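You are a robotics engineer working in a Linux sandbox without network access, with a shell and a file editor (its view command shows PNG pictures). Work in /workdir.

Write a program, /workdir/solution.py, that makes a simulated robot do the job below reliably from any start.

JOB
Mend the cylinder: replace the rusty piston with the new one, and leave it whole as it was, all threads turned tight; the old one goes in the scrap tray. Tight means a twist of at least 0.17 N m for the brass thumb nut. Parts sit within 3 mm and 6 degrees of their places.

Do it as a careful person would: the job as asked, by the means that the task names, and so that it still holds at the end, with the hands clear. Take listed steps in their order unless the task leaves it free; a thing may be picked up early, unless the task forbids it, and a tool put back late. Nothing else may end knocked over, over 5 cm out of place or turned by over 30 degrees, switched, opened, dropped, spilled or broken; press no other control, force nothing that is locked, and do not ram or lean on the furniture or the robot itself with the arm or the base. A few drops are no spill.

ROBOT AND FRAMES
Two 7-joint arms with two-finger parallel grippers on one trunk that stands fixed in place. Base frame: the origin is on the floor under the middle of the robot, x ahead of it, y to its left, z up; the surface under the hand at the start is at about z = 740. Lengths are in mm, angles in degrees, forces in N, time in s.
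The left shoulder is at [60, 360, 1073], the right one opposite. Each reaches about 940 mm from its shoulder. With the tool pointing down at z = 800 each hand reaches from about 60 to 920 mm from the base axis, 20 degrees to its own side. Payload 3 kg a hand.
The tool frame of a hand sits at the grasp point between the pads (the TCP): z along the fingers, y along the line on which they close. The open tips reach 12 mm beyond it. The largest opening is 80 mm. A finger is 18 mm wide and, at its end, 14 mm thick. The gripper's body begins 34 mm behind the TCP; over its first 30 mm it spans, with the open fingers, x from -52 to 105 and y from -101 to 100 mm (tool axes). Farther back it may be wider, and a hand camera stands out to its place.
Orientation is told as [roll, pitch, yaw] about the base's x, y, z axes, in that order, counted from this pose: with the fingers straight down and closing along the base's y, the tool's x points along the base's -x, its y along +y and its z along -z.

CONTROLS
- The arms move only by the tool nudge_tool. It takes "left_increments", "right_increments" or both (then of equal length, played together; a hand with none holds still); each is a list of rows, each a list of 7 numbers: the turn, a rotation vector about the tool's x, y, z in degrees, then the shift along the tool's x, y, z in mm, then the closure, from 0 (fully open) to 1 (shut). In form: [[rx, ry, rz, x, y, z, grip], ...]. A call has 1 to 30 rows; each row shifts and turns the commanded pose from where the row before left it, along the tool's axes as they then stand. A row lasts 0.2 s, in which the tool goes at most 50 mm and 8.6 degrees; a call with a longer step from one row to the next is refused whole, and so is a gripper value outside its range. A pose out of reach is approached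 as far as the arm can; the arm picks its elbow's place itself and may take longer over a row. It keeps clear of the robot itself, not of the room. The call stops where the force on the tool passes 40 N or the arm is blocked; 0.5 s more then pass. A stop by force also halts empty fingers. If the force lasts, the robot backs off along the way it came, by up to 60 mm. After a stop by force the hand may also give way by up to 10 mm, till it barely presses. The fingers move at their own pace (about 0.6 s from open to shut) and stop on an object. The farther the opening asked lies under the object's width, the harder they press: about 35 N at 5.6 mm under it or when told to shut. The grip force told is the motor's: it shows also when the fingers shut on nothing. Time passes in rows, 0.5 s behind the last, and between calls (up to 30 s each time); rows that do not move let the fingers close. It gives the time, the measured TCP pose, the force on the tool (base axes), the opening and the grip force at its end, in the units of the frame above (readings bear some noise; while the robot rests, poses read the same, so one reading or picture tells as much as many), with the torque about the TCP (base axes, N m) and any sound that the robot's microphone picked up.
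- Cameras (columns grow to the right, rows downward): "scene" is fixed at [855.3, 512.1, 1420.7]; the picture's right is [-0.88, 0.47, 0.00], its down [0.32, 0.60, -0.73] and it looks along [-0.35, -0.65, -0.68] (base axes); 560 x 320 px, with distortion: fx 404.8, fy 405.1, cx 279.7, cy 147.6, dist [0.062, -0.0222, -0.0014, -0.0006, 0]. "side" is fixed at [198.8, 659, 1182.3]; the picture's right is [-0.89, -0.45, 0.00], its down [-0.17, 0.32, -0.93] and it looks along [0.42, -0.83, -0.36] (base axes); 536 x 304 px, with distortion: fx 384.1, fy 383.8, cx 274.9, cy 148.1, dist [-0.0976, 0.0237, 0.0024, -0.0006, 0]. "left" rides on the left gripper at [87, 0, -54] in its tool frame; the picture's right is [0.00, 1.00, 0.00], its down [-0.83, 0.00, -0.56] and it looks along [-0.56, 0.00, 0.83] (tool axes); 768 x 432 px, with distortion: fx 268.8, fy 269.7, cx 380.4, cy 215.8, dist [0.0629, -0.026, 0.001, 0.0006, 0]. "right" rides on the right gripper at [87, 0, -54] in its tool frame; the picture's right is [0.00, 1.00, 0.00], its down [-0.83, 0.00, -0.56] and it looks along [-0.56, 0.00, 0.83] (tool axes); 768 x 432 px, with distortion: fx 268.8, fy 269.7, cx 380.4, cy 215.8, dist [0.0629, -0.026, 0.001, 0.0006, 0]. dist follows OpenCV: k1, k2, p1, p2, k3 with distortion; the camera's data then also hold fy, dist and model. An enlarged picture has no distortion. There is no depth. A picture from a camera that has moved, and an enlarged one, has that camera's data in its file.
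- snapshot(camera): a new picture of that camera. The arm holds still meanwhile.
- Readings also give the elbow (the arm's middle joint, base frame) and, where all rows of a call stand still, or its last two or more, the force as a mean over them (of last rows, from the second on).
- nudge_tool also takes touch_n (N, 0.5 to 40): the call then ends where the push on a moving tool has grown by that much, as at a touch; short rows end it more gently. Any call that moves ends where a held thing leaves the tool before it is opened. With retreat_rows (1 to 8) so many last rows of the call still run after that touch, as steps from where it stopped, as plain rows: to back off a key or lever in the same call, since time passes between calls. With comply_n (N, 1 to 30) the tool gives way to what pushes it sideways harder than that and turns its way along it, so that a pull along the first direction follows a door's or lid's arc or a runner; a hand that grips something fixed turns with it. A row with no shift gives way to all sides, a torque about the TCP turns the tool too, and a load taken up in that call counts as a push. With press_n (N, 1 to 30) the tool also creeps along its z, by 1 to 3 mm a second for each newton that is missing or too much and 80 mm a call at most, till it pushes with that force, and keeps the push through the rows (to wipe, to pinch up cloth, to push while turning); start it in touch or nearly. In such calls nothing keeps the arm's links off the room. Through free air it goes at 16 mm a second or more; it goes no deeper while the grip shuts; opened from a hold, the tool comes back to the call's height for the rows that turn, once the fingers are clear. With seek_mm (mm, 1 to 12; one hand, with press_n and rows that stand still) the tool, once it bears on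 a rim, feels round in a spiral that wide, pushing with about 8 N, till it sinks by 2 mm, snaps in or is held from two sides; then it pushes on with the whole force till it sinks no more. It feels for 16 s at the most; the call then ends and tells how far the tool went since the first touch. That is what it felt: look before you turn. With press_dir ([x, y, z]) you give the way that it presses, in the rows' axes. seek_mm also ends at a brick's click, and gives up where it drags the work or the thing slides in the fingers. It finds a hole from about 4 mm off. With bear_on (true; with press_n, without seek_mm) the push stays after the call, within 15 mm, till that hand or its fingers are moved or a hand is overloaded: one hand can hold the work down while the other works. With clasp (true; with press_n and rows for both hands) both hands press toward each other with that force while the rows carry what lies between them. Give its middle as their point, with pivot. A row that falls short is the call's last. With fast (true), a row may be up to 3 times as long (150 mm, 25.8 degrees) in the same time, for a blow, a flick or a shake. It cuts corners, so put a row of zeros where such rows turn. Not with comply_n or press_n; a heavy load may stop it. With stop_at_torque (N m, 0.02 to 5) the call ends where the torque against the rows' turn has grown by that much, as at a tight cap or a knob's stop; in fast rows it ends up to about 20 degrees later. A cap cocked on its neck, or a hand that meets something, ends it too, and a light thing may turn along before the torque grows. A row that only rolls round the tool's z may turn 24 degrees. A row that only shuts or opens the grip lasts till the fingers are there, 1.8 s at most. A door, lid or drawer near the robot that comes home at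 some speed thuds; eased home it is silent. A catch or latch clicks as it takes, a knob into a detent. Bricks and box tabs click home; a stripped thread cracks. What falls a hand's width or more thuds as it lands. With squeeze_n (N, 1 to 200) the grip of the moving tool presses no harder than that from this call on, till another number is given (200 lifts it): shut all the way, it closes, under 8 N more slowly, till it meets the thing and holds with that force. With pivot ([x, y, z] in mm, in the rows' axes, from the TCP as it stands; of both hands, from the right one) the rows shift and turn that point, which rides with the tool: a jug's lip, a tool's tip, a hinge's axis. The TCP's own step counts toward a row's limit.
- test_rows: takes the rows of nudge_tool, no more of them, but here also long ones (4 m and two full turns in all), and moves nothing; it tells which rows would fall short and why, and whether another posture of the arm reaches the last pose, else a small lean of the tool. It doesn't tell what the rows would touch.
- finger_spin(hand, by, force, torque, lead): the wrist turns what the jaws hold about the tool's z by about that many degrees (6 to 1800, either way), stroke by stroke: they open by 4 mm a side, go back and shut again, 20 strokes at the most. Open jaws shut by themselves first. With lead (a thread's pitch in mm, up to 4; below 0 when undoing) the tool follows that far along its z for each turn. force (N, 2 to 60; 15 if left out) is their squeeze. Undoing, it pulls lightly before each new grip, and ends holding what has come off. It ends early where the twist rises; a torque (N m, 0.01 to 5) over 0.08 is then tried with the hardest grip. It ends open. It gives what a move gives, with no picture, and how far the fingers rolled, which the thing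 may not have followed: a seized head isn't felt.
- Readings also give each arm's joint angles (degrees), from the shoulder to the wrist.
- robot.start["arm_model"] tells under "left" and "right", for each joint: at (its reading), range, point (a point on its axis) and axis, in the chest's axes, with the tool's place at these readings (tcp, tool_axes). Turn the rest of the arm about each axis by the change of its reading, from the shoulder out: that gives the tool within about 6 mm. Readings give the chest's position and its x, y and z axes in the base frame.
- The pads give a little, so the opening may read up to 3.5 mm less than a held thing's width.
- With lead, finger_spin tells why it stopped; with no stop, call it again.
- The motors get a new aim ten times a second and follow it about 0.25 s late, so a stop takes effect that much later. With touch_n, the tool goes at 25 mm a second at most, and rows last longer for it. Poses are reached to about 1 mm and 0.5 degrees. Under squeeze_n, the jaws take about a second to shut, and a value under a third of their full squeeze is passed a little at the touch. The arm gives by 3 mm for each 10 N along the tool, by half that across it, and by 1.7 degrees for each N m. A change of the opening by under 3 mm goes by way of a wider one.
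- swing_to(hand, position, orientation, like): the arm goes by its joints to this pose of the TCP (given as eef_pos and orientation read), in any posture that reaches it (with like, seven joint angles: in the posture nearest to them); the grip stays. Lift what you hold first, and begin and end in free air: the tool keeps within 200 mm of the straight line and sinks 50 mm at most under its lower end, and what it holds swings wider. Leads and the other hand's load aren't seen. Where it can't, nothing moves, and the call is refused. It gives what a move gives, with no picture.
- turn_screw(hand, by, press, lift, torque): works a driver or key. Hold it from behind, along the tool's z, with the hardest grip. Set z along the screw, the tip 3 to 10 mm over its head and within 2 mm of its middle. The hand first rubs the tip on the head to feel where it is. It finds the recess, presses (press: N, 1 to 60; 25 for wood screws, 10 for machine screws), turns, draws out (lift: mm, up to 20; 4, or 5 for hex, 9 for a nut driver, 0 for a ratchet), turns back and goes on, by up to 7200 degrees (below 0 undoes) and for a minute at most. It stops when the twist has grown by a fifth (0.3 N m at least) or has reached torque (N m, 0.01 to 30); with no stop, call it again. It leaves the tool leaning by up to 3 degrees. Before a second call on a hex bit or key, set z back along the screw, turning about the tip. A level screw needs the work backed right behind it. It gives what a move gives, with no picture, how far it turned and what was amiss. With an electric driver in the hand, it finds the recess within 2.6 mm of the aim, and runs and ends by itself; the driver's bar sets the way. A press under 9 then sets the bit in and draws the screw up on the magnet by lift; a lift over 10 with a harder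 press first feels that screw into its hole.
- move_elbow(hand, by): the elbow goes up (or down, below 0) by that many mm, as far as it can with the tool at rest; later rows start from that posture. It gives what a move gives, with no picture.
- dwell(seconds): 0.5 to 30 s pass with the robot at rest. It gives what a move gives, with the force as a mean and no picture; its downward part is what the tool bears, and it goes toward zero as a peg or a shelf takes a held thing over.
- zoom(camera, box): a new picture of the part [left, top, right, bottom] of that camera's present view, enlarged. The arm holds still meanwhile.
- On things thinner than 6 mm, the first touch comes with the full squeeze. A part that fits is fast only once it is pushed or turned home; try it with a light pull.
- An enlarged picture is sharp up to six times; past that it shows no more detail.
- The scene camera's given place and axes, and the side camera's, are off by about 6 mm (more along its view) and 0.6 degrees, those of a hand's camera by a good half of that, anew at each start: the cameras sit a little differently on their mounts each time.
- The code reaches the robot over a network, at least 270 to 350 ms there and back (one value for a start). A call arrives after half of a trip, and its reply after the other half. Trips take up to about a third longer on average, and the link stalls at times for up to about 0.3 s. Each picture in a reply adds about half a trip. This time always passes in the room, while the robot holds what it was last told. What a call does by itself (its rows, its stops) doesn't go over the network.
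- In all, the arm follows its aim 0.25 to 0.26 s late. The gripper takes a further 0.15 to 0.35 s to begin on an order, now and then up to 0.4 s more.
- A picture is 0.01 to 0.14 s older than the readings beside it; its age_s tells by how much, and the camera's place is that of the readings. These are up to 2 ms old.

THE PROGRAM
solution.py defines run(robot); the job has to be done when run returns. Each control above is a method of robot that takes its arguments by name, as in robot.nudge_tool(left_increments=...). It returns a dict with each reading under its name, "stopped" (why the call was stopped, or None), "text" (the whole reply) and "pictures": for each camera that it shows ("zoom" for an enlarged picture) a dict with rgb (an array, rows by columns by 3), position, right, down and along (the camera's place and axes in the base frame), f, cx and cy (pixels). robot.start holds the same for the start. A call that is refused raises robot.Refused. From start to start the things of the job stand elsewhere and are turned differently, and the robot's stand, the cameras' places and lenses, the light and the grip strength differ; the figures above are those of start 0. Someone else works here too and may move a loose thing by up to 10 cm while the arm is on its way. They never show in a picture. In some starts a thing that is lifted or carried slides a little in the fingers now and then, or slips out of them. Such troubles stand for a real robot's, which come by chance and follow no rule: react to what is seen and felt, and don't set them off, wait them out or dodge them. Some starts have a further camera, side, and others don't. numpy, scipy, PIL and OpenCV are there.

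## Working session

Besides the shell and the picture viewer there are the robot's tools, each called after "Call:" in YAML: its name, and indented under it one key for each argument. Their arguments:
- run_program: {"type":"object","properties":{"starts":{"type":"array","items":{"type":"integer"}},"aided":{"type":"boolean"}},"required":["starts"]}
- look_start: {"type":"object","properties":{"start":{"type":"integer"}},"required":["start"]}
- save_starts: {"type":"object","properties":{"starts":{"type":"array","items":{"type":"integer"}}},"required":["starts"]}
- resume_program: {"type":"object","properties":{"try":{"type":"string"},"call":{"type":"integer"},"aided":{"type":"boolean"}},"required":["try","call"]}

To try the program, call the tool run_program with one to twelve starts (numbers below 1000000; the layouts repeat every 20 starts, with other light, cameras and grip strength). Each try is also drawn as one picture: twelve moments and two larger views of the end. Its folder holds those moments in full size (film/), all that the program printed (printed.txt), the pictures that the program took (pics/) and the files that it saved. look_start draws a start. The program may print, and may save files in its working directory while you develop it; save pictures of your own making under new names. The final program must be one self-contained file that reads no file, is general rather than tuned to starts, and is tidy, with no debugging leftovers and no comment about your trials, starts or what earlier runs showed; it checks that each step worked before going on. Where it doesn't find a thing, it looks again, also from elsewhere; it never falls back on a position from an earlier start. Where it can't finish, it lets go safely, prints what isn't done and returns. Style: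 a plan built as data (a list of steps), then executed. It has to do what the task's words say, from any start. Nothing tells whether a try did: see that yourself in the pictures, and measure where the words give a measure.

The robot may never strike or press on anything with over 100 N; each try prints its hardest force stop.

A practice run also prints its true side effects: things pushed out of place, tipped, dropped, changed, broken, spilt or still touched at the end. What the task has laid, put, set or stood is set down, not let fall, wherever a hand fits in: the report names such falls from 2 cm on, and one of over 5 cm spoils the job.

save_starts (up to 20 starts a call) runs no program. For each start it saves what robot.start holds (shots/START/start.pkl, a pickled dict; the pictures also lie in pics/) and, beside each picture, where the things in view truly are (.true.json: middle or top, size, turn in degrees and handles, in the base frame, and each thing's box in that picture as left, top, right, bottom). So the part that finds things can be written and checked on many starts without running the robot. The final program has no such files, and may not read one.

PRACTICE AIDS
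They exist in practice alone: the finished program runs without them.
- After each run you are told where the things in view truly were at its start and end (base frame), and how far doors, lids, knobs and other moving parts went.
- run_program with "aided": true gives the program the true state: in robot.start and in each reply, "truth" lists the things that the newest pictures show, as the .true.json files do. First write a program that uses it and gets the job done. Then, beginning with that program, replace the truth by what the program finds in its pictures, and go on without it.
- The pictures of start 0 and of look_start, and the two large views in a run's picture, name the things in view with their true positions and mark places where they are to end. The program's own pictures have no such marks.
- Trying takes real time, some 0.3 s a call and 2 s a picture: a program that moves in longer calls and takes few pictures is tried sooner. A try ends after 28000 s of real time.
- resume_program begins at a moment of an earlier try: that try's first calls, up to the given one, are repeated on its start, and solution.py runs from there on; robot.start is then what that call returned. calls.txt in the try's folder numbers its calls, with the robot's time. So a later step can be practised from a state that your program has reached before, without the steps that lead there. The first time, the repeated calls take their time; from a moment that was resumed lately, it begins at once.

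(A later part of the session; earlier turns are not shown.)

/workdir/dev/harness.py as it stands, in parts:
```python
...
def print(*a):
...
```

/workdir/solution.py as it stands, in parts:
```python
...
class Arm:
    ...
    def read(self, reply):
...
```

Call:
run_program:
  starts: [412,413,414,415,416,417,418,419,435,439,455,459]

```text
start 412: the program ran to its end; ended at 723 s after 319 calls; force stops 0; side effects: none; picture: runs/047_start412/film.png
truly, at the start (base frame, mm): demonstration cylinder middle [681.0, 80.0, 805.0], turned -88.0 degrees; new piston middle [631.0, 254.0, 799.0], turned -146.0 degrees; cylinder cover middle [681.0, 80.0, 841.0], turned -88.0 degrees; brass thumb nut middle [680.0, 124.0, 855.0], turned -88.0 degrees; brass thumb nut middle [683.0, 36.0, 855.0], turned -88.0 degrees; rusty piston middle [681.0, 80.0, 833.0], turned -88.0 degrees; scrap tray top [724.0, -125.0, 756.0], turned 92.0 degrees; scrap tray middle [724.0, -125.0, 767.0], turned -88.0 degrees; cylinder service board middle [657.0, 123.0, 746.0], turned -88.0 degrees; yellow light sensor middle [594.0, 719.0, 749.0], turned -15.0 degrees
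truly, at the end (base frame, mm): demonstration cylinder middle [682.0, 80.0, 805.0], turned -88.0 degrees; new piston middle [683.0, 80.0, 833.0], turned -146.0 degrees; cylinder cover middle [683.0, 80.0, 841.0], turned -88.0 degrees; brass thumb nut middle [680.0, 124.0, 855.0], turned 70.0 degrees; brass thumb nut middle [684.0, 36.0, 855.0], turned 23.0 degrees; rusty piston middle [723.0, -125.0, 803.0], turned -90.0 degrees; scrap tray top [724.0, -125.0, 756.0], turned 92.0 degrees
The cylinder is mended.

start 413: the program ran to its end; ended at 784 s after 352 calls; force stops 0; side effects: none; picture: runs/047_start413/film.png
truly, at the start (base frame, mm): demonstration cylinder middle [552.0, 22.0, 805.0], turned -90.0 degrees; new piston middle [656.0, -114.0, 799.0], turned 105.0 degrees; cylinder cover middle [552.0, 22.0, 841.0], turned -90.0 degrees; brass thumb nut middle [552.0, 66.0, 855.0], turned -90.0 degrees; brass thumb nut middle [552.0, -22.0, 855.0], turned -90.0 degrees; rusty piston middle [552.0, 22.0, 833.0], turned -90.0 degrees; scrap tray top [682.0, -292.0, 756.0], turned 54.0 degrees; cylinder service board middle [591.0, -157.0, 746.0], turned -88.0 degrees; scrap tray middle [682.0, -292.0, 767.0], turned -126.0 degrees
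truly, at the end (base frame, mm): demonstration cylinder middle [551.0, 22.0, 805.0], turned -90.0 degrees; new piston middle [551.0, 22.0, 833.0], turned 104.0 degrees; cylinder cover middle [551.0, 22.0, 841.0], turned -89.0 degrees; brass thumb nut middle [551.0, 66.0, 855.0], turned 1.0 degrees; brass thumb nut middle [552.0, -22.0, 855.0], turned -10.0 degrees; rusty piston middle [680.0, -291.0, 803.0], turned -96.0 degrees; scrap tray top [682.0, -292.0, 756.0], turned 54.0 degrees; yellow light sensor middle [544.0, 618.0, 749.0], turned -15.0 degrees
Setback while trying to screw on the second nut: the second nut slipped out of the fingers.
The cylinder is mended.

start 414: the program ran to its end; ended at 725 s after 326 calls; force stops 0; side effects: none; picture: runs/047_start414/film.png
truly, at the start (base frame, mm): demonstration cylinder middle [610.0, 3.0, 805.0], turned -96.0 degrees; new piston middle [742.0, 115.0, 799.0], turned -80.0 degrees; cylinder cover middle [610.0, 3.0, 841.0], turned -96.0 degrees; brass thumb nut middle [615.0, 46.0, 855.0], turned -96.0 degrees; brass thumb nut middle [605.0, -41.0, 855.0], turned -96.0 degrees; rusty piston middle [610.0, 3.0, 833.0], turned -96.0 degrees; scrap tray top [639.0, -260.0, 756.0], turned 89.0 degrees; scrap tray middle [639.0, -260.0, 767.0], turned -91.0 degrees; cylinder service board middle [585.0, -9.0, 746.0], turned -91.0 degrees
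truly, at the end (base frame, mm): demonstration cylinder middle [611.0, 3.0, 805.0], turned -96.0 degrees; new piston middle [611.0, 2.0, 833.0], turned -79.0 degrees; cylinder cover middle [611.0, 2.0, 841.0], turned -96.0 degrees; brass thumb nut middle [616.0, 46.0, 855.0], turned 45.0 degrees; brass thumb nut middle [606.0, -41.0, 855.0], turned 17.0 degrees; rusty piston middle [639.0, -258.0, 803.0], turned -107.0 degrees; scrap tray top [639.0, -260.0, 756.0], turned 89.0 degrees
The cylinder is mended.

start 415: the program ran to its end; ended at 1003 s after 445 calls; force stops 0; side effects: none; picture: runs/047_start415/film.png
truly, at the start (base frame, mm): demonstration cylinder middle [528.0, 39.0, 805.0], turned -79.0 degrees; new piston middle [751.0, 164.0, 778.0], turned 22.0 degrees; cylinder cover middle [528.0, 39.0, 841.0], turned -79.0 degrees; brass thumb nut middle [520.0, 82.0, 855.0], turned -79.0 degrees; brass thumb nut middle [537.0, -4.0, 855.0], turned -79.0 degrees; rusty piston middle [528.0, 39.0, 833.0], turned -79.0 degrees; scrap tray top [588.0, -235.0, 756.0], turned 88.0 degrees; scrap tray middle [588.0, -235.0, 767.0], turned -92.0 degrees; cylinder service board middle [535.0, 17.0, 746.0], turned -92.0 degrees
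truly, at the end (base frame, mm): demonstration cylinder middle [528.0, 39.0, 805.0], turned -79.0 degrees; new piston middle [528.0, 38.0, 833.0], turned -90.0 degrees; cylinder cover middle [529.0, 38.0, 841.0], turned -79.0 degrees; brass thumb nut middle [520.0, 82.0, 855.0], turned 43.0 degrees; brass thumb nut middle [537.0, -4.0, 855.0], turned -114.0 degrees; rusty piston middle [588.0, -232.0, 803.0], turned -78.0 degrees; scrap tray top [588.0, -235.0, 756.0], turned 88.0 degrees; yellow light sensor middle [494.0, 669.0, 749.0], turned -15.0 degrees
Setback while trying to take off the first nut: the first nut slipped out of the fingers.
Setback while trying to fit the new piston: the new piston does not come away with the fingers.
The cylinder is mended.

start 416: the program ran to its end; ended at 747 s after 325 calls; force stops 0; side effects: none; picture: runs/047_start416/film.png
truly, at the start (base frame, mm): demonstration cylinder middle [619.0, 4.0, 805.0], turned -91.0 degrees; new piston middle [556.0, 162.0, 799.0], turned -71.0 degrees; cylinder cover middle [619.0, 4.0, 841.0], turned -91.0 degrees; brass thumb nut middle [620.0, 48.0, 855.0], turned -91.0 degrees; brass thumb nut middle [618.0, -40.0, 855.0], turned -91.0 degrees; rusty piston middle [619.0, 4.0, 833.0], turned -91.0 degrees; scrap tray top [665.0, -254.0, 756.0], turned 92.0 degrees; scrap tray middle [665.0, -254.0, 767.0], turned -88.0 degrees; cylinder service board middle [598.0, -6.0, 746.0], turned -88.0 degrees; cylinder leaflet middle [882.0, 7.0, 873.0], turned -90.0 degrees
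truly, at the end (base frame, mm): demonstration cylinder middle [619.0, 4.0, 805.0], turned -91.0 degrees; new piston middle [619.0, 5.0, 833.0], turned -71.0 degrees; cylinder cover middle [619.0, 4.0, 841.0], turned -91.0 degrees; brass thumb nut middle [620.0, 48.0, 855.0], turned 71.0 degrees; brass thumb nut middle [618.0, -40.0, 855.0], turned 21.0 degrees; rusty piston middle [663.0, -253.0, 803.0], turned -92.0 degrees; scrap tray top [665.0, -254.0, 756.0], turned 91.0 degrees
The cylinder is mended.

start 417: the program ran to its end; ended at 756 s after 341 calls; force stops 0; side effects: none; picture: runs/047_start417/film.png
truly, at the start (base frame, mm): demonstration cylinder middle [667.0, 205.0, 805.0], turned -47.0 degrees; new piston middle [765.0, 428.0, 799.0], turned 94.0 degrees; cylinder cover middle [667.0, 205.0, 841.0], turned -47.0 degrees; brass thumb nut middle [637.0, 237.0, 855.0], turned -47.0 degrees; brass thumb nut middle [697.0, 173.0, 855.0], turned -47.0 degrees; rusty piston middle [667.0, 205.0, 833.0], turned -47.0 degrees; scrap tray top [721.0, -91.0, 756.0], turned 91.0 degrees; scrap tray middle [721.0, -91.0, 767.0], turned -89.0 degrees; cylinder service board middle [655.0, 157.0, 746.0], turned -89.0 degrees
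truly, at the end (base frame, mm): demonstration cylinder middle [667.0, 205.0, 805.0], turned -47.0 degrees; new piston middle [667.0, 205.0, 833.0], turned 94.0 degrees; cylinder cover middle [668.0, 206.0, 841.0], turned -47.0 degrees; brass thumb nut middle [637.0, 237.0, 855.0], turned 43.0 degrees; brass thumb nut middle [697.0, 173.0, 855.0], turned 113.0 degrees; rusty piston middle [721.0, -94.0, 803.0], turned -44.0 degrees; scrap tray top [721.0, -91.0, 756.0], turned 91.0 degrees
The cylinder is mended.

start 418: the program ran to its end; ended at 738 s after 319 calls; force stops 0; side effects: none; picture: runs/047_start418/film.png
truly, at the start (base frame, mm): demonstration cylinder middle [645.0, -144.0, 805.0], turned -79.0 degrees; new piston middle [753.0, 36.0, 799.0], turned -77.0 degrees; cylinder cover middle [645.0, -144.0, 841.0], turned -79.0 degrees; brass thumb nut middle [637.0, -101.0, 855.0], turned -79.0 degrees; brass thumb nut middle [654.0, -187.0, 855.0], turned -79.0 degrees; rusty piston middle [645.0, -144.0, 833.0], turned -79.0 degrees; scrap tray top [646.0, -338.0, 756.0], turned 89.0 degrees; cylinder service board middle [591.0, -87.0, 746.0], turned -91.0 degrees; scrap tray middle [646.0, -338.0, 767.0], turned -91.0 degrees
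truly, at the end (base frame, mm): demonstration cylinder middle [645.0, -144.0, 805.0], turned -79.0 degrees; new piston middle [645.0, -144.0, 833.0], turned -77.0 degrees; cylinder cover middle [646.0, -144.0, 841.0], turned -79.0 degrees; brass thumb nut middle [637.0, -101.0, 855.0], turned -3.0 degrees; brass thumb nut middle [654.0, -187.0, 855.0], turned -44.0 degrees; rusty piston middle [644.0, -338.0, 803.0], turned -77.0 degrees; scrap tray top [646.0, -338.0, 756.0], turned 89.0 degrees; yellow light sensor middle [544.0, 618.0, 749.0], turned -15.0 degrees
The cylinder is mended.

start 419: the program ran to its end; ended at 852 s after 387 calls; force stops 0; side effects: none; picture: runs/047_start419/film.png
truly, at the start (base frame, mm): demonstration cylinder middle [514.0, -139.0, 805.0], turned -112.0 degrees; new piston middle [753.0, -40.0, 778.0], turned -121.0 degrees; cylinder cover middle [514.0, -139.0, 841.0], turned -112.0 degrees; brass thumb nut middle [531.0, -98.0, 855.0], turned -112.0 degrees; brass thumb nut middle [498.0, -179.0, 855.0], turned -112.0 degrees; rusty piston middle [514.0, -139.0, 833.0], turned -112.0 degrees; scrap tray top [603.0, -332.0, 756.0], turned 92.0 degrees; scrap tray middle [603.0, -332.0, 767.0], turned -88.0 degrees
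truly, at the end (base frame, mm): demonstration cylinder middle [514.0, -139.0, 805.0], turned -112.0 degrees; new piston middle [514.0, -138.0, 833.0], turned -73.0 degrees; cylinder cover middle [514.0, -138.0, 841.0], turned -112.0 degrees; brass thumb nut middle [530.0, -98.0, 855.0], turned -25.0 degrees; brass thumb nut middle [497.0, -179.0, 855.0], turned 68.0 degrees; rusty piston middle [600.0, -333.0, 803.0], turned -119.0 degrees; scrap tray top [603.0, -332.0, 756.0], turned 92.0 degrees
The cylinder is mended.

start 435: the program ran to its end; ended at 807 s after 359 calls; force stops 0; side effects: none; picture: runs/047_start435/film.png
truly, at the start (base frame, mm): demonstration cylinder middle [528.0, 39.0, 805.0], turned -79.0 degrees; new piston middle [751.0, 164.0, 778.0], turned 22.0 degrees; cylinder cover middle [528.0, 39.0, 841.0], turned -79.0 degrees; brass thumb nut middle [520.0, 82.0, 855.0], turned -79.0 degrees; brass thumb nut middle [537.0, -4.0, 855.0], turned -79.0 degrees; rusty piston middle [528.0, 39.0, 833.0], turned -79.0 degrees; scrap tray top [588.0, -235.0, 756.0], turned 88.0 degrees; scrap tray middle [588.0, -235.0, 767.0], turned -92.0 degrees; cylinder service board middle [535.0, 17.0, 746.0], turned -92.0 degrees
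truly, at the end (base frame, mm): demonstration cylinder middle [528.0, 38.0, 805.0], turned -79.0 degrees; new piston middle [529.0, 38.0, 833.0], turned -75.0 degrees; cylinder cover middle [529.0, 38.0, 841.0], turned -79.0 degrees; brass thumb nut middle [520.0, 82.0, 855.0], turned 20.0 degrees; brass thumb nut middle [537.0, -5.0, 855.0], turned 26.0 degrees; rusty piston middle [589.0, -233.0, 803.0], turned -78.0 degrees; scrap tray top [588.0, -235.0, 756.0], turned 88.0 degrees; yellow light sensor middle [494.0, 669.0, 749.0], turned -15.0 degrees
The cylinder is mended.

start 439: the program ran to its end; ended at 815 s after 380 calls; force stops 0; side effects: none; picture: runs/047_start439/film.png
truly, at the start (base frame, mm): demonstration cylinder middle [514.0, -139.0, 805.0], turned -112.0 degrees; new piston middle [753.0, -40.0, 778.0], turned -121.0 degrees; cylinder cover middle [514.0, -139.0, 841.0], turned -112.0 degrees; brass thumb nut middle [531.0, -98.0, 855.0], turned -112.0 degrees; brass thumb nut middle [498.0, -179.0, 855.0], turned -112.0 degrees; rusty piston middle [514.0, -139.0, 833.0], turned -112.0 degrees; scrap tray top [603.0, -332.0, 756.0], turned 92.0 degrees; cylinder service board middle [535.0, -84.0, 746.0], turned -88.0 degrees; scrap tray middle [603.0, -332.0, 767.0], turned -88.0 degrees
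truly, at the end (base frame, mm): demonstration cylinder middle [514.0, -138.0, 805.0], turned -112.0 degrees; new piston middle [515.0, -138.0, 833.0], turned -71.0 degrees; cylinder cover middle [514.0, -138.0, 841.0], turned -112.0 degrees; brass thumb nut middle [531.0, -98.0, 855.0], turned 0.0 degrees; brass thumb nut middle [498.0, -179.0, 855.0], turned 5.0 degrees; rusty piston middle [600.0, -331.0, 803.0], turned -119.0 degrees; scrap tray top [603.0, -332.0, 756.0], turned 92.0 degrees; yellow light sensor middle [494.0, 619.0, 749.0], turned -15.0 degrees; scrap tray middle [603.0, -332.0, 767.0], turned -88.0 degrees
The cylinder is mended.

start 455: the program ran to its end; ended at 807 s after 362 calls; force stops 0; side effects: none; picture: runs/047_start455/film.png
truly, at the start (base frame, mm): demonstration cylinder middle [529.0, 38.0, 805.0], turned -79.0 degrees; new piston middle [751.0, 163.0, 778.0], turned 22.0 degrees; cylinder cover middle [529.0, 38.0, 841.0], turned -79.0 degrees; brass thumb nut middle [520.0, 82.0, 855.0], turned -79.0 degrees; brass thumb nut middle [537.0, -5.0, 855.0], turned -79.0 degrees; rusty piston middle [529.0, 38.0, 833.0], turned -79.0 degrees; scrap tray top [588.0, -235.0, 756.0], turned 88.0 degrees; scrap tray middle [588.0, -235.0, 767.0], turned -92.0 degrees; cylinder service board middle [535.0, 16.0, 746.0], turned -92.0 degrees
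truly, at the end (base frame, mm): demonstration cylinder middle [528.0, 39.0, 805.0], turned -78.0 degrees; new piston middle [529.0, 39.0, 833.0], turned -92.0 degrees; cylinder cover middle [528.0, 38.0, 841.0], turned -78.0 degrees; brass thumb nut middle [520.0, 82.0, 855.0], turned 39.0 degrees; brass thumb nut middle [537.0, -4.0, 855.0], turned 26.0 degrees; rusty piston middle [588.0, -233.0, 803.0], turned -77.0 degrees; scrap tray top [588.0, -235.0, 756.0], turned 88.0 degrees; yellow light sensor middle [494.0, 668.0, 749.0], turned -15.0 degrees
The cylinder is mended.

start 459: the program ran to its end; ended at 865 s after 391 calls; force stops 0; side effects: none; picture: runs/047_start459/film.png
truly, at the start (base frame, mm): demonstration cylinder middle [514.0, -139.0, 805.0], turned -112.0 degrees; new piston middle [753.0, -40.0, 778.0], turned -121.0 degrees; cylinder cover middle [514.0, -139.0, 841.0], turned -112.0 degrees; brass thumb nut middle [531.0, -98.0, 855.0], turned -112.0 degrees; brass thumb nut middle [498.0, -179.0, 855.0], turned -112.0 degrees; rusty piston middle [514.0, -139.0, 833.0], turned -112.0 degrees; scrap tray top [603.0, -332.0, 756.0], turned 92.0 degrees; cylinder service board middle [535.0, -84.0, 746.0], turned -88.0 degrees; scrap tray middle [603.0, -332.0, 767.0], turned -88.0 degrees; cylinder leaflet middle [875.0, -131.0, 873.0], turned -84.0 degrees
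truly, at the end (base frame, mm): demonstration cylinder middle [514.0, -138.0, 805.0], turned -112.0 degrees; new piston middle [514.0, -138.0, 833.0], turned -86.0 degrees; cylinder cover middle [514.0, -138.0, 841.0], turned -112.0 degrees; brass thumb nut middle [531.0, -98.0, 855.0], turned 7.0 degrees; brass thumb nut middle [498.0, -179.0, 855.0], turned 15.0 degrees; rusty piston middle [599.0, -332.0, 803.0], turned -118.0 degrees; scrap tray top [603.0, -332.0, 756.0], turned 92.0 degrees; scrap tray middle [603.0, -332.0, 767.0], turned -88.0 degrees
Setback while trying to take off the first nut: the first nut slipped out of the fingers.
The cylinder is mended.
```

```bash
cd /workdir; md5sum solution.py
```

```text
bb21ee10d30c415b0a2bff5d6c181547  solution.py
```

Call:
run_program:
  starts: [400,401,402,403,404,405,406,407,408,409,410,411]

```text
start 400: the program ran to its end; ended at 736 s after 332 calls; force stops 0; side effects: none; picture: runs/048_start400/film.png
truly, at the start (base frame, mm): demonstration cylinder middle [517.0, 32.0, 805.0], turned -100.0 degrees; new piston middle [601.0, 180.0, 799.0], turned 34.0 degrees; cylinder cover middle [517.0, 32.0, 841.0], turned -100.0 degrees; brass thumb nut middle [525.0, 75.0, 855.0], turned -100.0 degrees; brass thumb nut middle [510.0, -11.0, 855.0], turned -100.0 degrees; rusty piston middle [517.0, 32.0, 833.0], turned -100.0 degrees; scrap tray top [628.0, -216.0, 756.0], turned 93.0 degrees; scrap tray middle [628.0, -216.0, 767.0], turned -87.0 degrees; cylinder service board middle [555.0, 31.0, 746.0], turned -87.0 degrees
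truly, at the end (base frame, mm): demonstration cylinder middle [517.0, 32.0, 805.0], turned -99.0 degrees; new piston middle [518.0, 32.0, 833.0], turned 35.0 degrees; cylinder cover middle [518.0, 32.0, 841.0], turned -99.0 degrees; brass thumb nut middle [524.0, 75.0, 855.0], turned -122.0 degrees; brass thumb nut middle [510.0, -11.0, 855.0], turned 55.0 degrees; rusty piston middle [629.0, -216.0, 803.0], turned -99.0 degrees; scrap tray top [628.0, -217.0, 756.0], turned 93.0 degrees; yellow light sensor middle [494.0, 719.0, 749.0], turned -15.0 degrees
The cylinder is mended.

start 401: the program ran to its end; ended at 772 s after 352 calls; force stops 0; side effects: none; picture: runs/048_start401/film.png
truly, at the start (base frame, mm): demonstration cylinder middle [665.0, 10.0, 805.0], turned -65.0 degrees; new piston middle [843.0, 146.0, 799.0], turned -16.0 degrees; cylinder cover middle [665.0, 10.0, 841.0], turned -65.0 degrees; brass thumb nut middle [646.0, 49.0, 855.0], turned -65.0 degrees; brass thumb nut middle [683.0, -30.0, 855.0], turned -65.0 degrees; rusty piston middle [665.0, 10.0, 833.0], turned -65.0 degrees; scrap tray top [757.0, -242.0, 756.0], turned 89.0 degrees; cylinder service board middle [701.0, 9.0, 746.0], turned -91.0 degrees; scrap tray middle [757.0, -242.0, 767.0], turned -91.0 degrees
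truly, at the end (base frame, mm): demonstration cylinder middle [665.0, 10.0, 805.0], turned -65.0 degrees; new piston middle [665.0, 10.0, 833.0], turned -16.0 degrees; cylinder cover middle [664.0, 10.0, 841.0], turned -65.0 degrees; brass thumb nut middle [646.0, 50.0, 855.0], turned -175.0 degrees; brass thumb nut middle [684.0, -30.0, 855.0], turned 71.0 degrees; rusty piston middle [755.0, -240.0, 803.0], turned -62.0 degrees; scrap tray top [757.0, -242.0, 756.0], turned 89.0 degrees
Setback while trying to take off the first nut: the first nut slipped out of the fingers.
Setback while trying to screw on the second nut: the second nut is not as it was last seen.
The cylinder is mended.

start 402: the program ran to its end; ended at 764 s after 350 calls; force stops 0; side effects: none; picture: runs/048_start402/film.png
truly, at the start (base frame, mm): demonstration cylinder middle [650.0, 0.0, 805.0], turned -123.0 degrees; new piston middle [678.0, 280.0, 799.0], turned -33.0 degrees; cylinder cover middle [650.0, 0.0, 841.0], turned -123.0 degrees; brass thumb nut middle [674.0, 37.0, 855.0], turned -123.0 degrees; brass thumb nut middle [626.0, -37.0, 855.0], turned -123.0 degrees; rusty piston middle [650.0, 0.0, 833.0], turned -123.0 degrees; scrap tray top [713.0, -235.0, 756.0], turned 91.0 degrees; cylinder service board middle [649.0, 14.0, 746.0], turned -89.0 degrees; scrap tray middle [713.0, -235.0, 767.0], turned -89.0 degrees
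truly, at the end (base frame, mm): demonstration cylinder middle [649.0, 0.0, 805.0], turned -123.0 degrees; new piston middle [650.0, 0.0, 833.0], turned -64.0 degrees; cylinder cover middle [649.0, 0.0, 841.0], turned -123.0 degrees; brass thumb nut middle [673.0, 37.0, 855.0], turned 11.0 degrees; brass thumb nut middle [626.0, -37.0, 855.0], turned -18.0 degrees; rusty piston middle [710.0, -230.0, 803.0], turned -120.0 degrees; scrap tray top [713.0, -235.0, 756.0], turned 91.0 degrees
Setback while trying to screw on the first nut: the first nut slipped out of the fingers.
The cylinder is mended.

start 403: the program ran to its end; ended at 828 s after 358 calls; force stops 0; side effects: none; picture: runs/048_start403/film.png
truly, at the start (base frame, mm): demonstration cylinder middle [488.0, 65.0, 805.0], turned -89.0 degrees; new piston middle [607.0, 26.0, 799.0], turned 174.0 degrees; cylinder cover middle [488.0, 65.0, 841.0], turned -89.0 degrees; brass thumb nut middle [487.0, 109.0, 855.0], turned -89.0 degrees; brass thumb nut middle [488.0, 21.0, 855.0], turned -89.0 degrees; rusty piston middle [488.0, 65.0, 833.0], turned -89.0 degrees; scrap tray top [565.0, -270.0, 756.0], turned 91.0 degrees; scrap tray middle [565.0, -270.0, 767.0], turned -89.0 degrees; cylinder service board middle [499.0, -22.0, 746.0], turned -89.0 degrees; cylinder leaflet middle [817.0, 206.0, 873.0], turned -90.0 degrees
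truly, at the end (base frame, mm): demonstration cylinder middle [487.0, 65.0, 805.0], turned -89.0 degrees; new piston middle [487.0, 65.0, 833.0], turned 178.0 degrees; cylinder cover middle [487.0, 65.0, 841.0], turned -90.0 degrees; brass thumb nut middle [487.0, 109.0, 855.0], turned -8.0 degrees; brass thumb nut middle [488.0, 21.0, 855.0], turned 69.0 degrees; rusty piston middle [566.0, -270.0, 803.0], turned -88.0 degrees; scrap tray top [565.0, -271.0, 756.0], turned 91.0 degrees
The cylinder is mended.

start 404: the program ran to its end; ended at 713 s after 328 calls; force stops 0; side effects: none; picture: runs/048_start404/film.png
truly, at the start (base frame, mm): demonstration cylinder middle [495.0, -128.0, 805.0], turned -100.0 degrees; new piston middle [625.0, -88.0, 799.0], turned -173.0 degrees; cylinder cover middle [495.0, -128.0, 841.0], turned -100.0 degrees; brass thumb nut middle [503.0, -85.0, 855.0], turned -100.0 degrees; brass thumb nut middle [487.0, -171.0, 855.0], turned -100.0 degrees; rusty piston middle [495.0, -128.0, 833.0], turned -100.0 degrees; scrap tray top [547.0, -334.0, 756.0], turned 90.0 degrees; scrap tray middle [547.0, -334.0, 767.0], turned -90.0 degrees; cylinder service board middle [486.0, -84.0, 746.0], turned -90.0 degrees
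truly, at the end (base frame, mm): demonstration cylinder middle [494.0, -128.0, 805.0], turned -100.0 degrees; new piston middle [494.0, -128.0, 833.0], turned -158.0 degrees; cylinder cover middle [494.0, -127.0, 841.0], turned -100.0 degrees; brass thumb nut middle [502.0, -84.0, 855.0], turned 42.0 degrees; brass thumb nut middle [486.0, -171.0, 855.0], turned 24.0 degrees; rusty piston middle [544.0, -333.0, 803.0], turned -105.0 degrees; scrap tray top [546.0, -334.0, 756.0], turned 90.0 degrees; yellow light sensor middle [444.0, 668.0, 749.0], turned -15.0 degrees; scrap tray middle [546.0, -334.0, 767.0], turned -90.0 degrees
The cylinder is mended.

start 405: the program ran to its end; ended at 754 s after 335 calls; force stops 0; side effects: none; picture: runs/048_start405/film.png
truly, at the start (base frame, mm): demonstration cylinder middle [545.0, 12.0, 805.0], turned -59.0 degrees; new piston middle [702.0, -30.0, 799.0], turned 45.0 degrees; cylinder cover middle [545.0, 12.0, 841.0], turned -59.0 degrees; brass thumb nut middle [522.0, 50.0, 855.0], turned -59.0 degrees; brass thumb nut middle [567.0, -26.0, 855.0], turned -59.0 degrees; rusty piston middle [545.0, 12.0, 833.0], turned -59.0 degrees; scrap tray top [622.0, -273.0, 756.0], turned 91.0 degrees; scrap tray middle [622.0, -273.0, 767.0], turned -89.0 degrees; cylinder service board middle [556.0, -24.0, 746.0], turned -89.0 degrees; cylinder leaflet middle [886.0, -31.0, 873.0], turned -88.0 degrees
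truly, at the end (base frame, mm): demonstration cylinder middle [544.0, 12.0, 805.0], turned -59.0 degrees; new piston middle [544.0, 12.0, 833.0], turned 45.0 degrees; cylinder cover middle [544.0, 13.0, 841.0], turned -59.0 degrees; brass thumb nut middle [522.0, 50.0, 855.0], turned 20.0 degrees; brass thumb nut middle [567.0, -26.0, 855.0], turned -40.0 degrees; rusty piston middle [619.0, -272.0, 803.0], turned -59.0 degrees; scrap tray top [622.0, -273.0, 756.0], turned 91.0 degrees; yellow light sensor middle [494.0, 669.0, 749.0], turned -15.0 degrees
The cylinder is mended.

start 406: the program ran to its end; ended at 717 s after 339 calls; force stops 0; side effects: none; picture: runs/048_start406/film.png
truly, at the start (base frame, mm): demonstration cylinder middle [541.0, 241.0, 805.0], turned -99.0 degrees; new piston middle [598.0, 386.0, 799.0], turned -10.0 degrees; cylinder cover middle [541.0, 241.0, 841.0], turned -99.0 degrees; brass thumb nut middle [548.0, 284.0, 855.0], turned -99.0 degrees; brass thumb nut middle [534.0, 197.0, 855.0], turned -99.0 degrees; rusty piston middle [541.0, 241.0, 833.0], turned -99.0 degrees; scrap tray top [565.0, -82.0, 756.0], turned 92.0 degrees; scrap tray middle [565.0, -82.0, 767.0], turned -88.0 degrees; cylinder service board middle [495.0, 165.0, 746.0], turned -88.0 degrees
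truly, at the end (base frame, mm): demonstration cylinder middle [541.0, 241.0, 805.0], turned -99.0 degrees; new piston middle [541.0, 241.0, 833.0], turned -10.0 degrees; cylinder cover middle [542.0, 241.0, 841.0], turned -99.0 degrees; brass thumb nut middle [548.0, 284.0, 855.0], turned -3.0 degrees; brass thumb nut middle [534.0, 198.0, 855.0], turned 11.0 degrees; rusty piston middle [565.0, -81.0, 803.0], turned -104.0 degrees; scrap tray top [565.0, -82.0, 756.0], turned 92.0 degrees
The cylinder is mended.

start 407: the program ran to its end; ended at 722 s after 308 calls; force stops 0; side effects: none; picture: runs/048_start407/film.png
truly, at the start (base frame, mm): demonstration cylinder middle [549.0, 111.0, 805.0], turned -137.0 degrees; new piston middle [742.0, 182.0, 799.0], turned -107.0 degrees; cylinder cover middle [549.0, 111.0, 841.0], turned -137.0 degrees; brass thumb nut middle [582.0, 141.0, 855.0], turned -137.0 degrees; brass thumb nut middle [517.0, 82.0, 855.0], turned -137.0 degrees; rusty piston middle [549.0, 111.0, 833.0], turned -137.0 degrees; scrap tray top [649.0, -158.0, 756.0], turned 91.0 degrees; scrap tray middle [649.0, -158.0, 767.0], turned -89.0 degrees; cylinder service board middle [586.0, 92.0, 746.0], turned -89.0 degrees; yellow light sensor middle [544.0, 719.0, 749.0], turned -15.0 degrees
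truly, at the end (base frame, mm): demonstration cylinder middle [549.0, 112.0, 805.0], turned -137.0 degrees; new piston middle [549.0, 112.0, 833.0], turned -138.0 degrees; cylinder cover middle [549.0, 111.0, 841.0], turned -137.0 degrees; brass thumb nut middle [582.0, 141.0, 855.0], turned 6.0 degrees; brass thumb nut middle [517.0, 82.0, 855.0], turned -25.0 degrees; rusty piston middle [649.0, -159.0, 803.0], turned -135.0 degrees; scrap tray top [649.0, -157.0, 756.0], turned 91.0 degrees
The cylinder is mended.

start 408: the program ran to its end; ended at 781 s after 362 calls; force stops 0; side effects: none; picture: runs/048_start408/film.png
truly, at the start (base frame, mm): demonstration cylinder middle [701.0, 59.0, 805.0], turned -89.0 degrees; new piston middle [636.0, 357.0, 799.0], turned -27.0 degrees; cylinder cover middle [701.0, 59.0, 841.0], turned -89.0 degrees; brass thumb nut middle [700.0, 103.0, 855.0], turned -89.0 degrees; brass thumb nut middle [701.0, 15.0, 855.0], turned -89.0 degrees; rusty piston middle [701.0, 59.0, 833.0], turned -89.0 degrees; scrap tray top [723.0, -118.0, 756.0], turned 92.0 degrees; cylinder service board middle [655.0, 130.0, 746.0], turned -88.0 degrees; scrap tray middle [723.0, -118.0, 767.0], turned -88.0 degrees
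truly, at the end (base frame, mm): demonstration cylinder middle [701.0, 59.0, 805.0], turned -89.0 degrees; new piston middle [700.0, 59.0, 833.0], turned -27.0 degrees; cylinder cover middle [700.0, 59.0, 841.0], turned -89.0 degrees; brass thumb nut middle [700.0, 103.0, 855.0], turned 24.0 degrees; brass thumb nut middle [701.0, 15.0, 855.0], turned 33.0 degrees; rusty piston middle [722.0, -119.0, 803.0], turned -89.0 degrees; scrap tray top [723.0, -118.0, 756.0], turned 92.0 degrees
Setback while trying to take off the second nut: the second nut slipped out of the fingers.
Setback while trying to fit the cover: the cover slipped out of the fingers.
The cylinder is mended.

start 409: the program ran to its end; ended at 750 s after 345 calls; force stops 0; side effects: none; picture: runs/048_start409/film.png
truly, at the start (base frame, mm): demonstration cylinder middle [461.0, -138.0, 805.0], turned -85.0 degrees; new piston middle [602.0, 4.0, 799.0], turned -50.0 degrees; cylinder cover middle [461.0, -138.0, 841.0], turned -85.0 degrees; brass thumb nut middle [457.0, -94.0, 855.0], turned -85.0 degrees; brass thumb nut middle [465.0, -182.0, 855.0], turned -85.0 degrees; rusty piston middle [461.0, -138.0, 833.0], turned -85.0 degrees; scrap tray top [558.0, -344.0, 756.0], turned 92.0 degrees; scrap tray middle [558.0, -344.0, 767.0], turned -88.0 degrees; cylinder leaflet middle [843.0, -48.0, 873.0], turned -86.0 degrees; cylinder service board middle [490.0, -96.0, 746.0], turned -88.0 degrees
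truly, at the end (base frame, mm): demonstration cylinder middle [461.0, -138.0, 805.0], turned -85.0 degrees; new piston middle [460.0, -138.0, 833.0], turned -49.0 degrees; cylinder cover middle [460.0, -138.0, 841.0], turned -85.0 degrees; brass thumb nut middle [457.0, -94.0, 855.0], turned 27.0 degrees; brass thumb nut middle [465.0, -182.0, 855.0], turned 17.0 degrees; rusty piston middle [557.0, -342.0, 803.0], turned -88.0 degrees; scrap tray top [558.0, -343.0, 756.0], turned 92.0 degrees; yellow light sensor middle [444.0, 668.0, 749.0], turned -15.0 degrees; scrap tray middle [558.0, -343.0, 767.0], turned -88.0 degrees
Setback while trying to take off the second nut: the second nut is not as it was last seen.
The cylinder is mended.

start 410: the program ran to its end; ended at 743 s after 328 calls; force stops 0; side effects: none; picture: runs/048_start410/film.png
truly, at the start (base frame, mm): demonstration cylinder middle [528.0, -7.0, 805.0], turned -123.0 degrees; new piston middle [524.0, 248.0, 799.0], turned -93.0 degrees; cylinder cover middle [528.0, -7.0, 841.0], turned -123.0 degrees; brass thumb nut middle [552.0, 29.0, 855.0], turned -123.0 degrees; brass thumb nut middle [504.0, -44.0, 855.0], turned -123.0 degrees; rusty piston middle [528.0, -7.0, 833.0], turned -123.0 degrees; scrap tray top [569.0, -296.0, 756.0], turned 92.0 degrees; scrap tray middle [569.0, -296.0, 767.0], turned -88.0 degrees; cylinder leaflet middle [845.0, -81.0, 873.0], turned -83.0 degrees; cylinder service board middle [500.0, -48.0, 746.0], turned -88.0 degrees
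truly, at the end (base frame, mm): demonstration cylinder middle [528.0, -7.0, 805.0], turned -124.0 degrees; new piston middle [529.0, -7.0, 833.0], turned -93.0 degrees; cylinder cover middle [528.0, -7.0, 841.0], turned -123.0 degrees; brass thumb nut middle [552.0, 29.0, 855.0], turned -99.0 degrees; brass thumb nut middle [504.0, -44.0, 855.0], turned -8.0 degrees; rusty piston middle [567.0, -294.0, 803.0], turned -133.0 degrees; scrap tray top [569.0, -296.0, 756.0], turned 92.0 degrees; purple mini valve middle [578.0, 620.0, 749.0], turned 10.0 degrees; scrap tray middle [569.0, -296.0, 767.0], turned -88.0 degrees
The cylinder is mended.

start 411: the program ran to its end; ended at 743 s after 349 calls; force stops 0; side effects: none; picture: runs/048_start411/film.png
truly, at the start (base frame, mm): demonstration cylinder middle [669.0, 157.0, 805.0], turned -139.0 degrees; new piston middle [677.0, 300.0, 799.0], turned -17.0 degrees; cylinder cover middle [669.0, 157.0, 841.0], turned -139.0 degrees; brass thumb nut middle [702.0, 185.0, 855.0], turned -139.0 degrees; brass thumb nut middle [636.0, 128.0, 855.0], turned -139.0 degrees; rusty piston middle [669.0, 157.0, 833.0], turned -139.0 degrees; scrap tray top [711.0, -70.0, 756.0], turned 89.0 degrees; scrap tray middle [711.0, -70.0, 767.0], turned -91.0 degrees; cylinder service board middle [654.0, 180.0, 746.0], turned -91.0 degrees
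truly, at the end (base frame, mm): demonstration cylinder middle [669.0, 157.0, 805.0], turned -139.0 degrees; new piston middle [669.0, 157.0, 833.0], turned -17.0 degrees; cylinder cover middle [669.0, 157.0, 841.0], turned -139.0 degrees; brass thumb nut middle [702.0, 186.0, 855.0], turned -76.0 degrees; brass thumb nut middle [636.0, 128.0, 855.0], turned -1.0 degrees; rusty piston middle [711.0, -69.0, 803.0], turned -136.0 degrees; scrap tray top [712.0, -70.0, 756.0], turned 89.0 degrees
The cylinder is mended.
```

```bash
cd /workdir && md5sum solution.py final_047.py && wc -l solution.py && python3 -c "import ast;ast.parse(open('solution.py').read());print('parses')" && ls runs | tail -30
```

```text
bb21ee10d30c415b0a2bff5d6c181547  solution.py
bb21ee10d30c415b0a2bff5d6c181547  final_047.py
1898 solution.py
parses
046_start358
046_start359
046_start361
046_start375
046_start379
046_start395
047_start412
047_start413
047_start414
047_start415
047_start416
047_start417
047_start418
047_start419
047_start435
047_start439
047_start455
047_start459
048_start400
048_start401
048_start402
048_start403
048_start404
048_start405
048_start406
048_start407
048_start408
048_start409
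048_start410
048_start411
```

View /workdir/runs/048_start408/film.png

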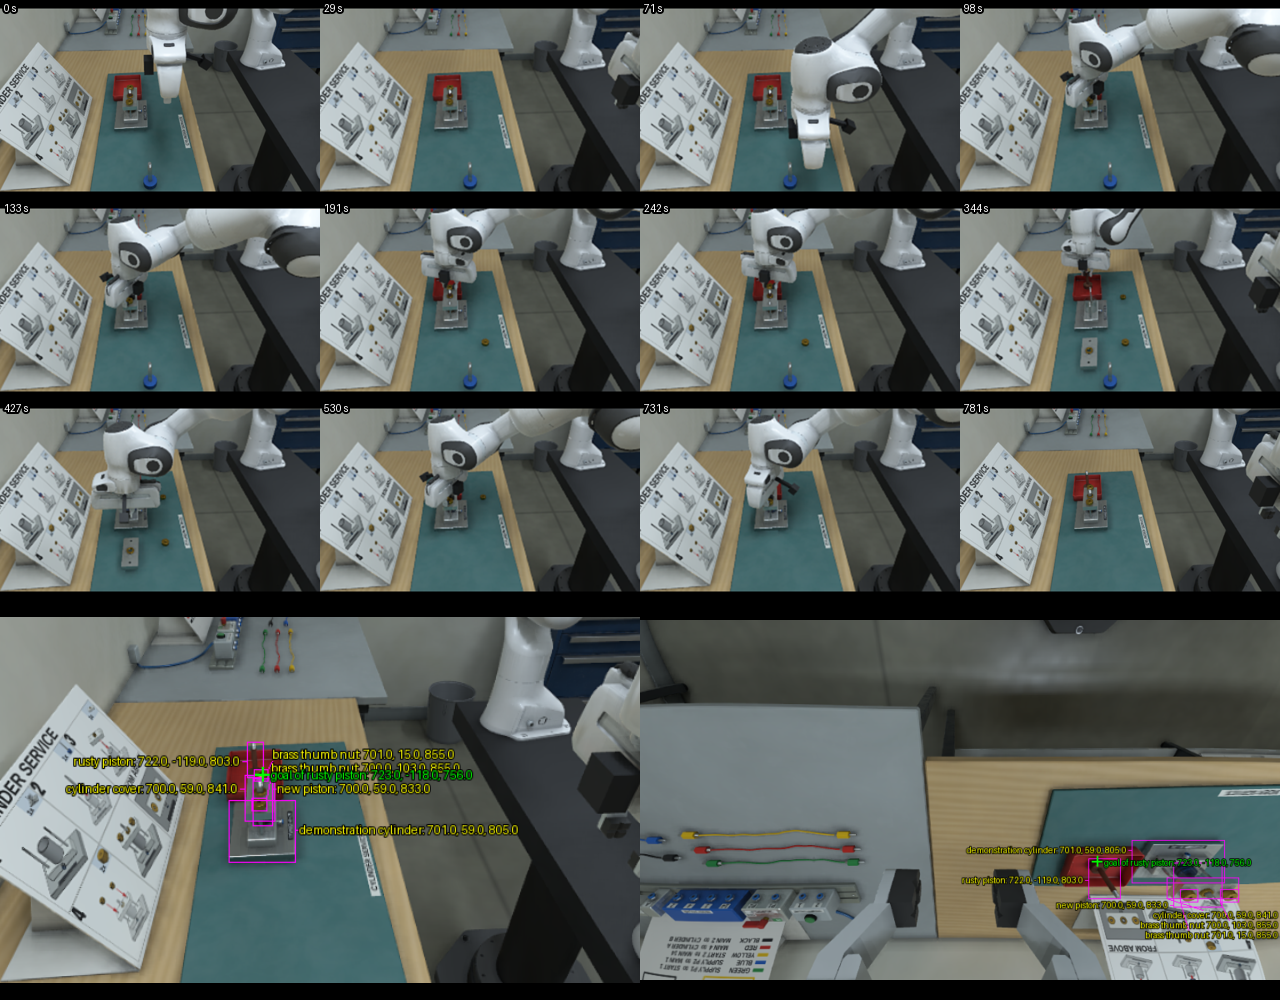

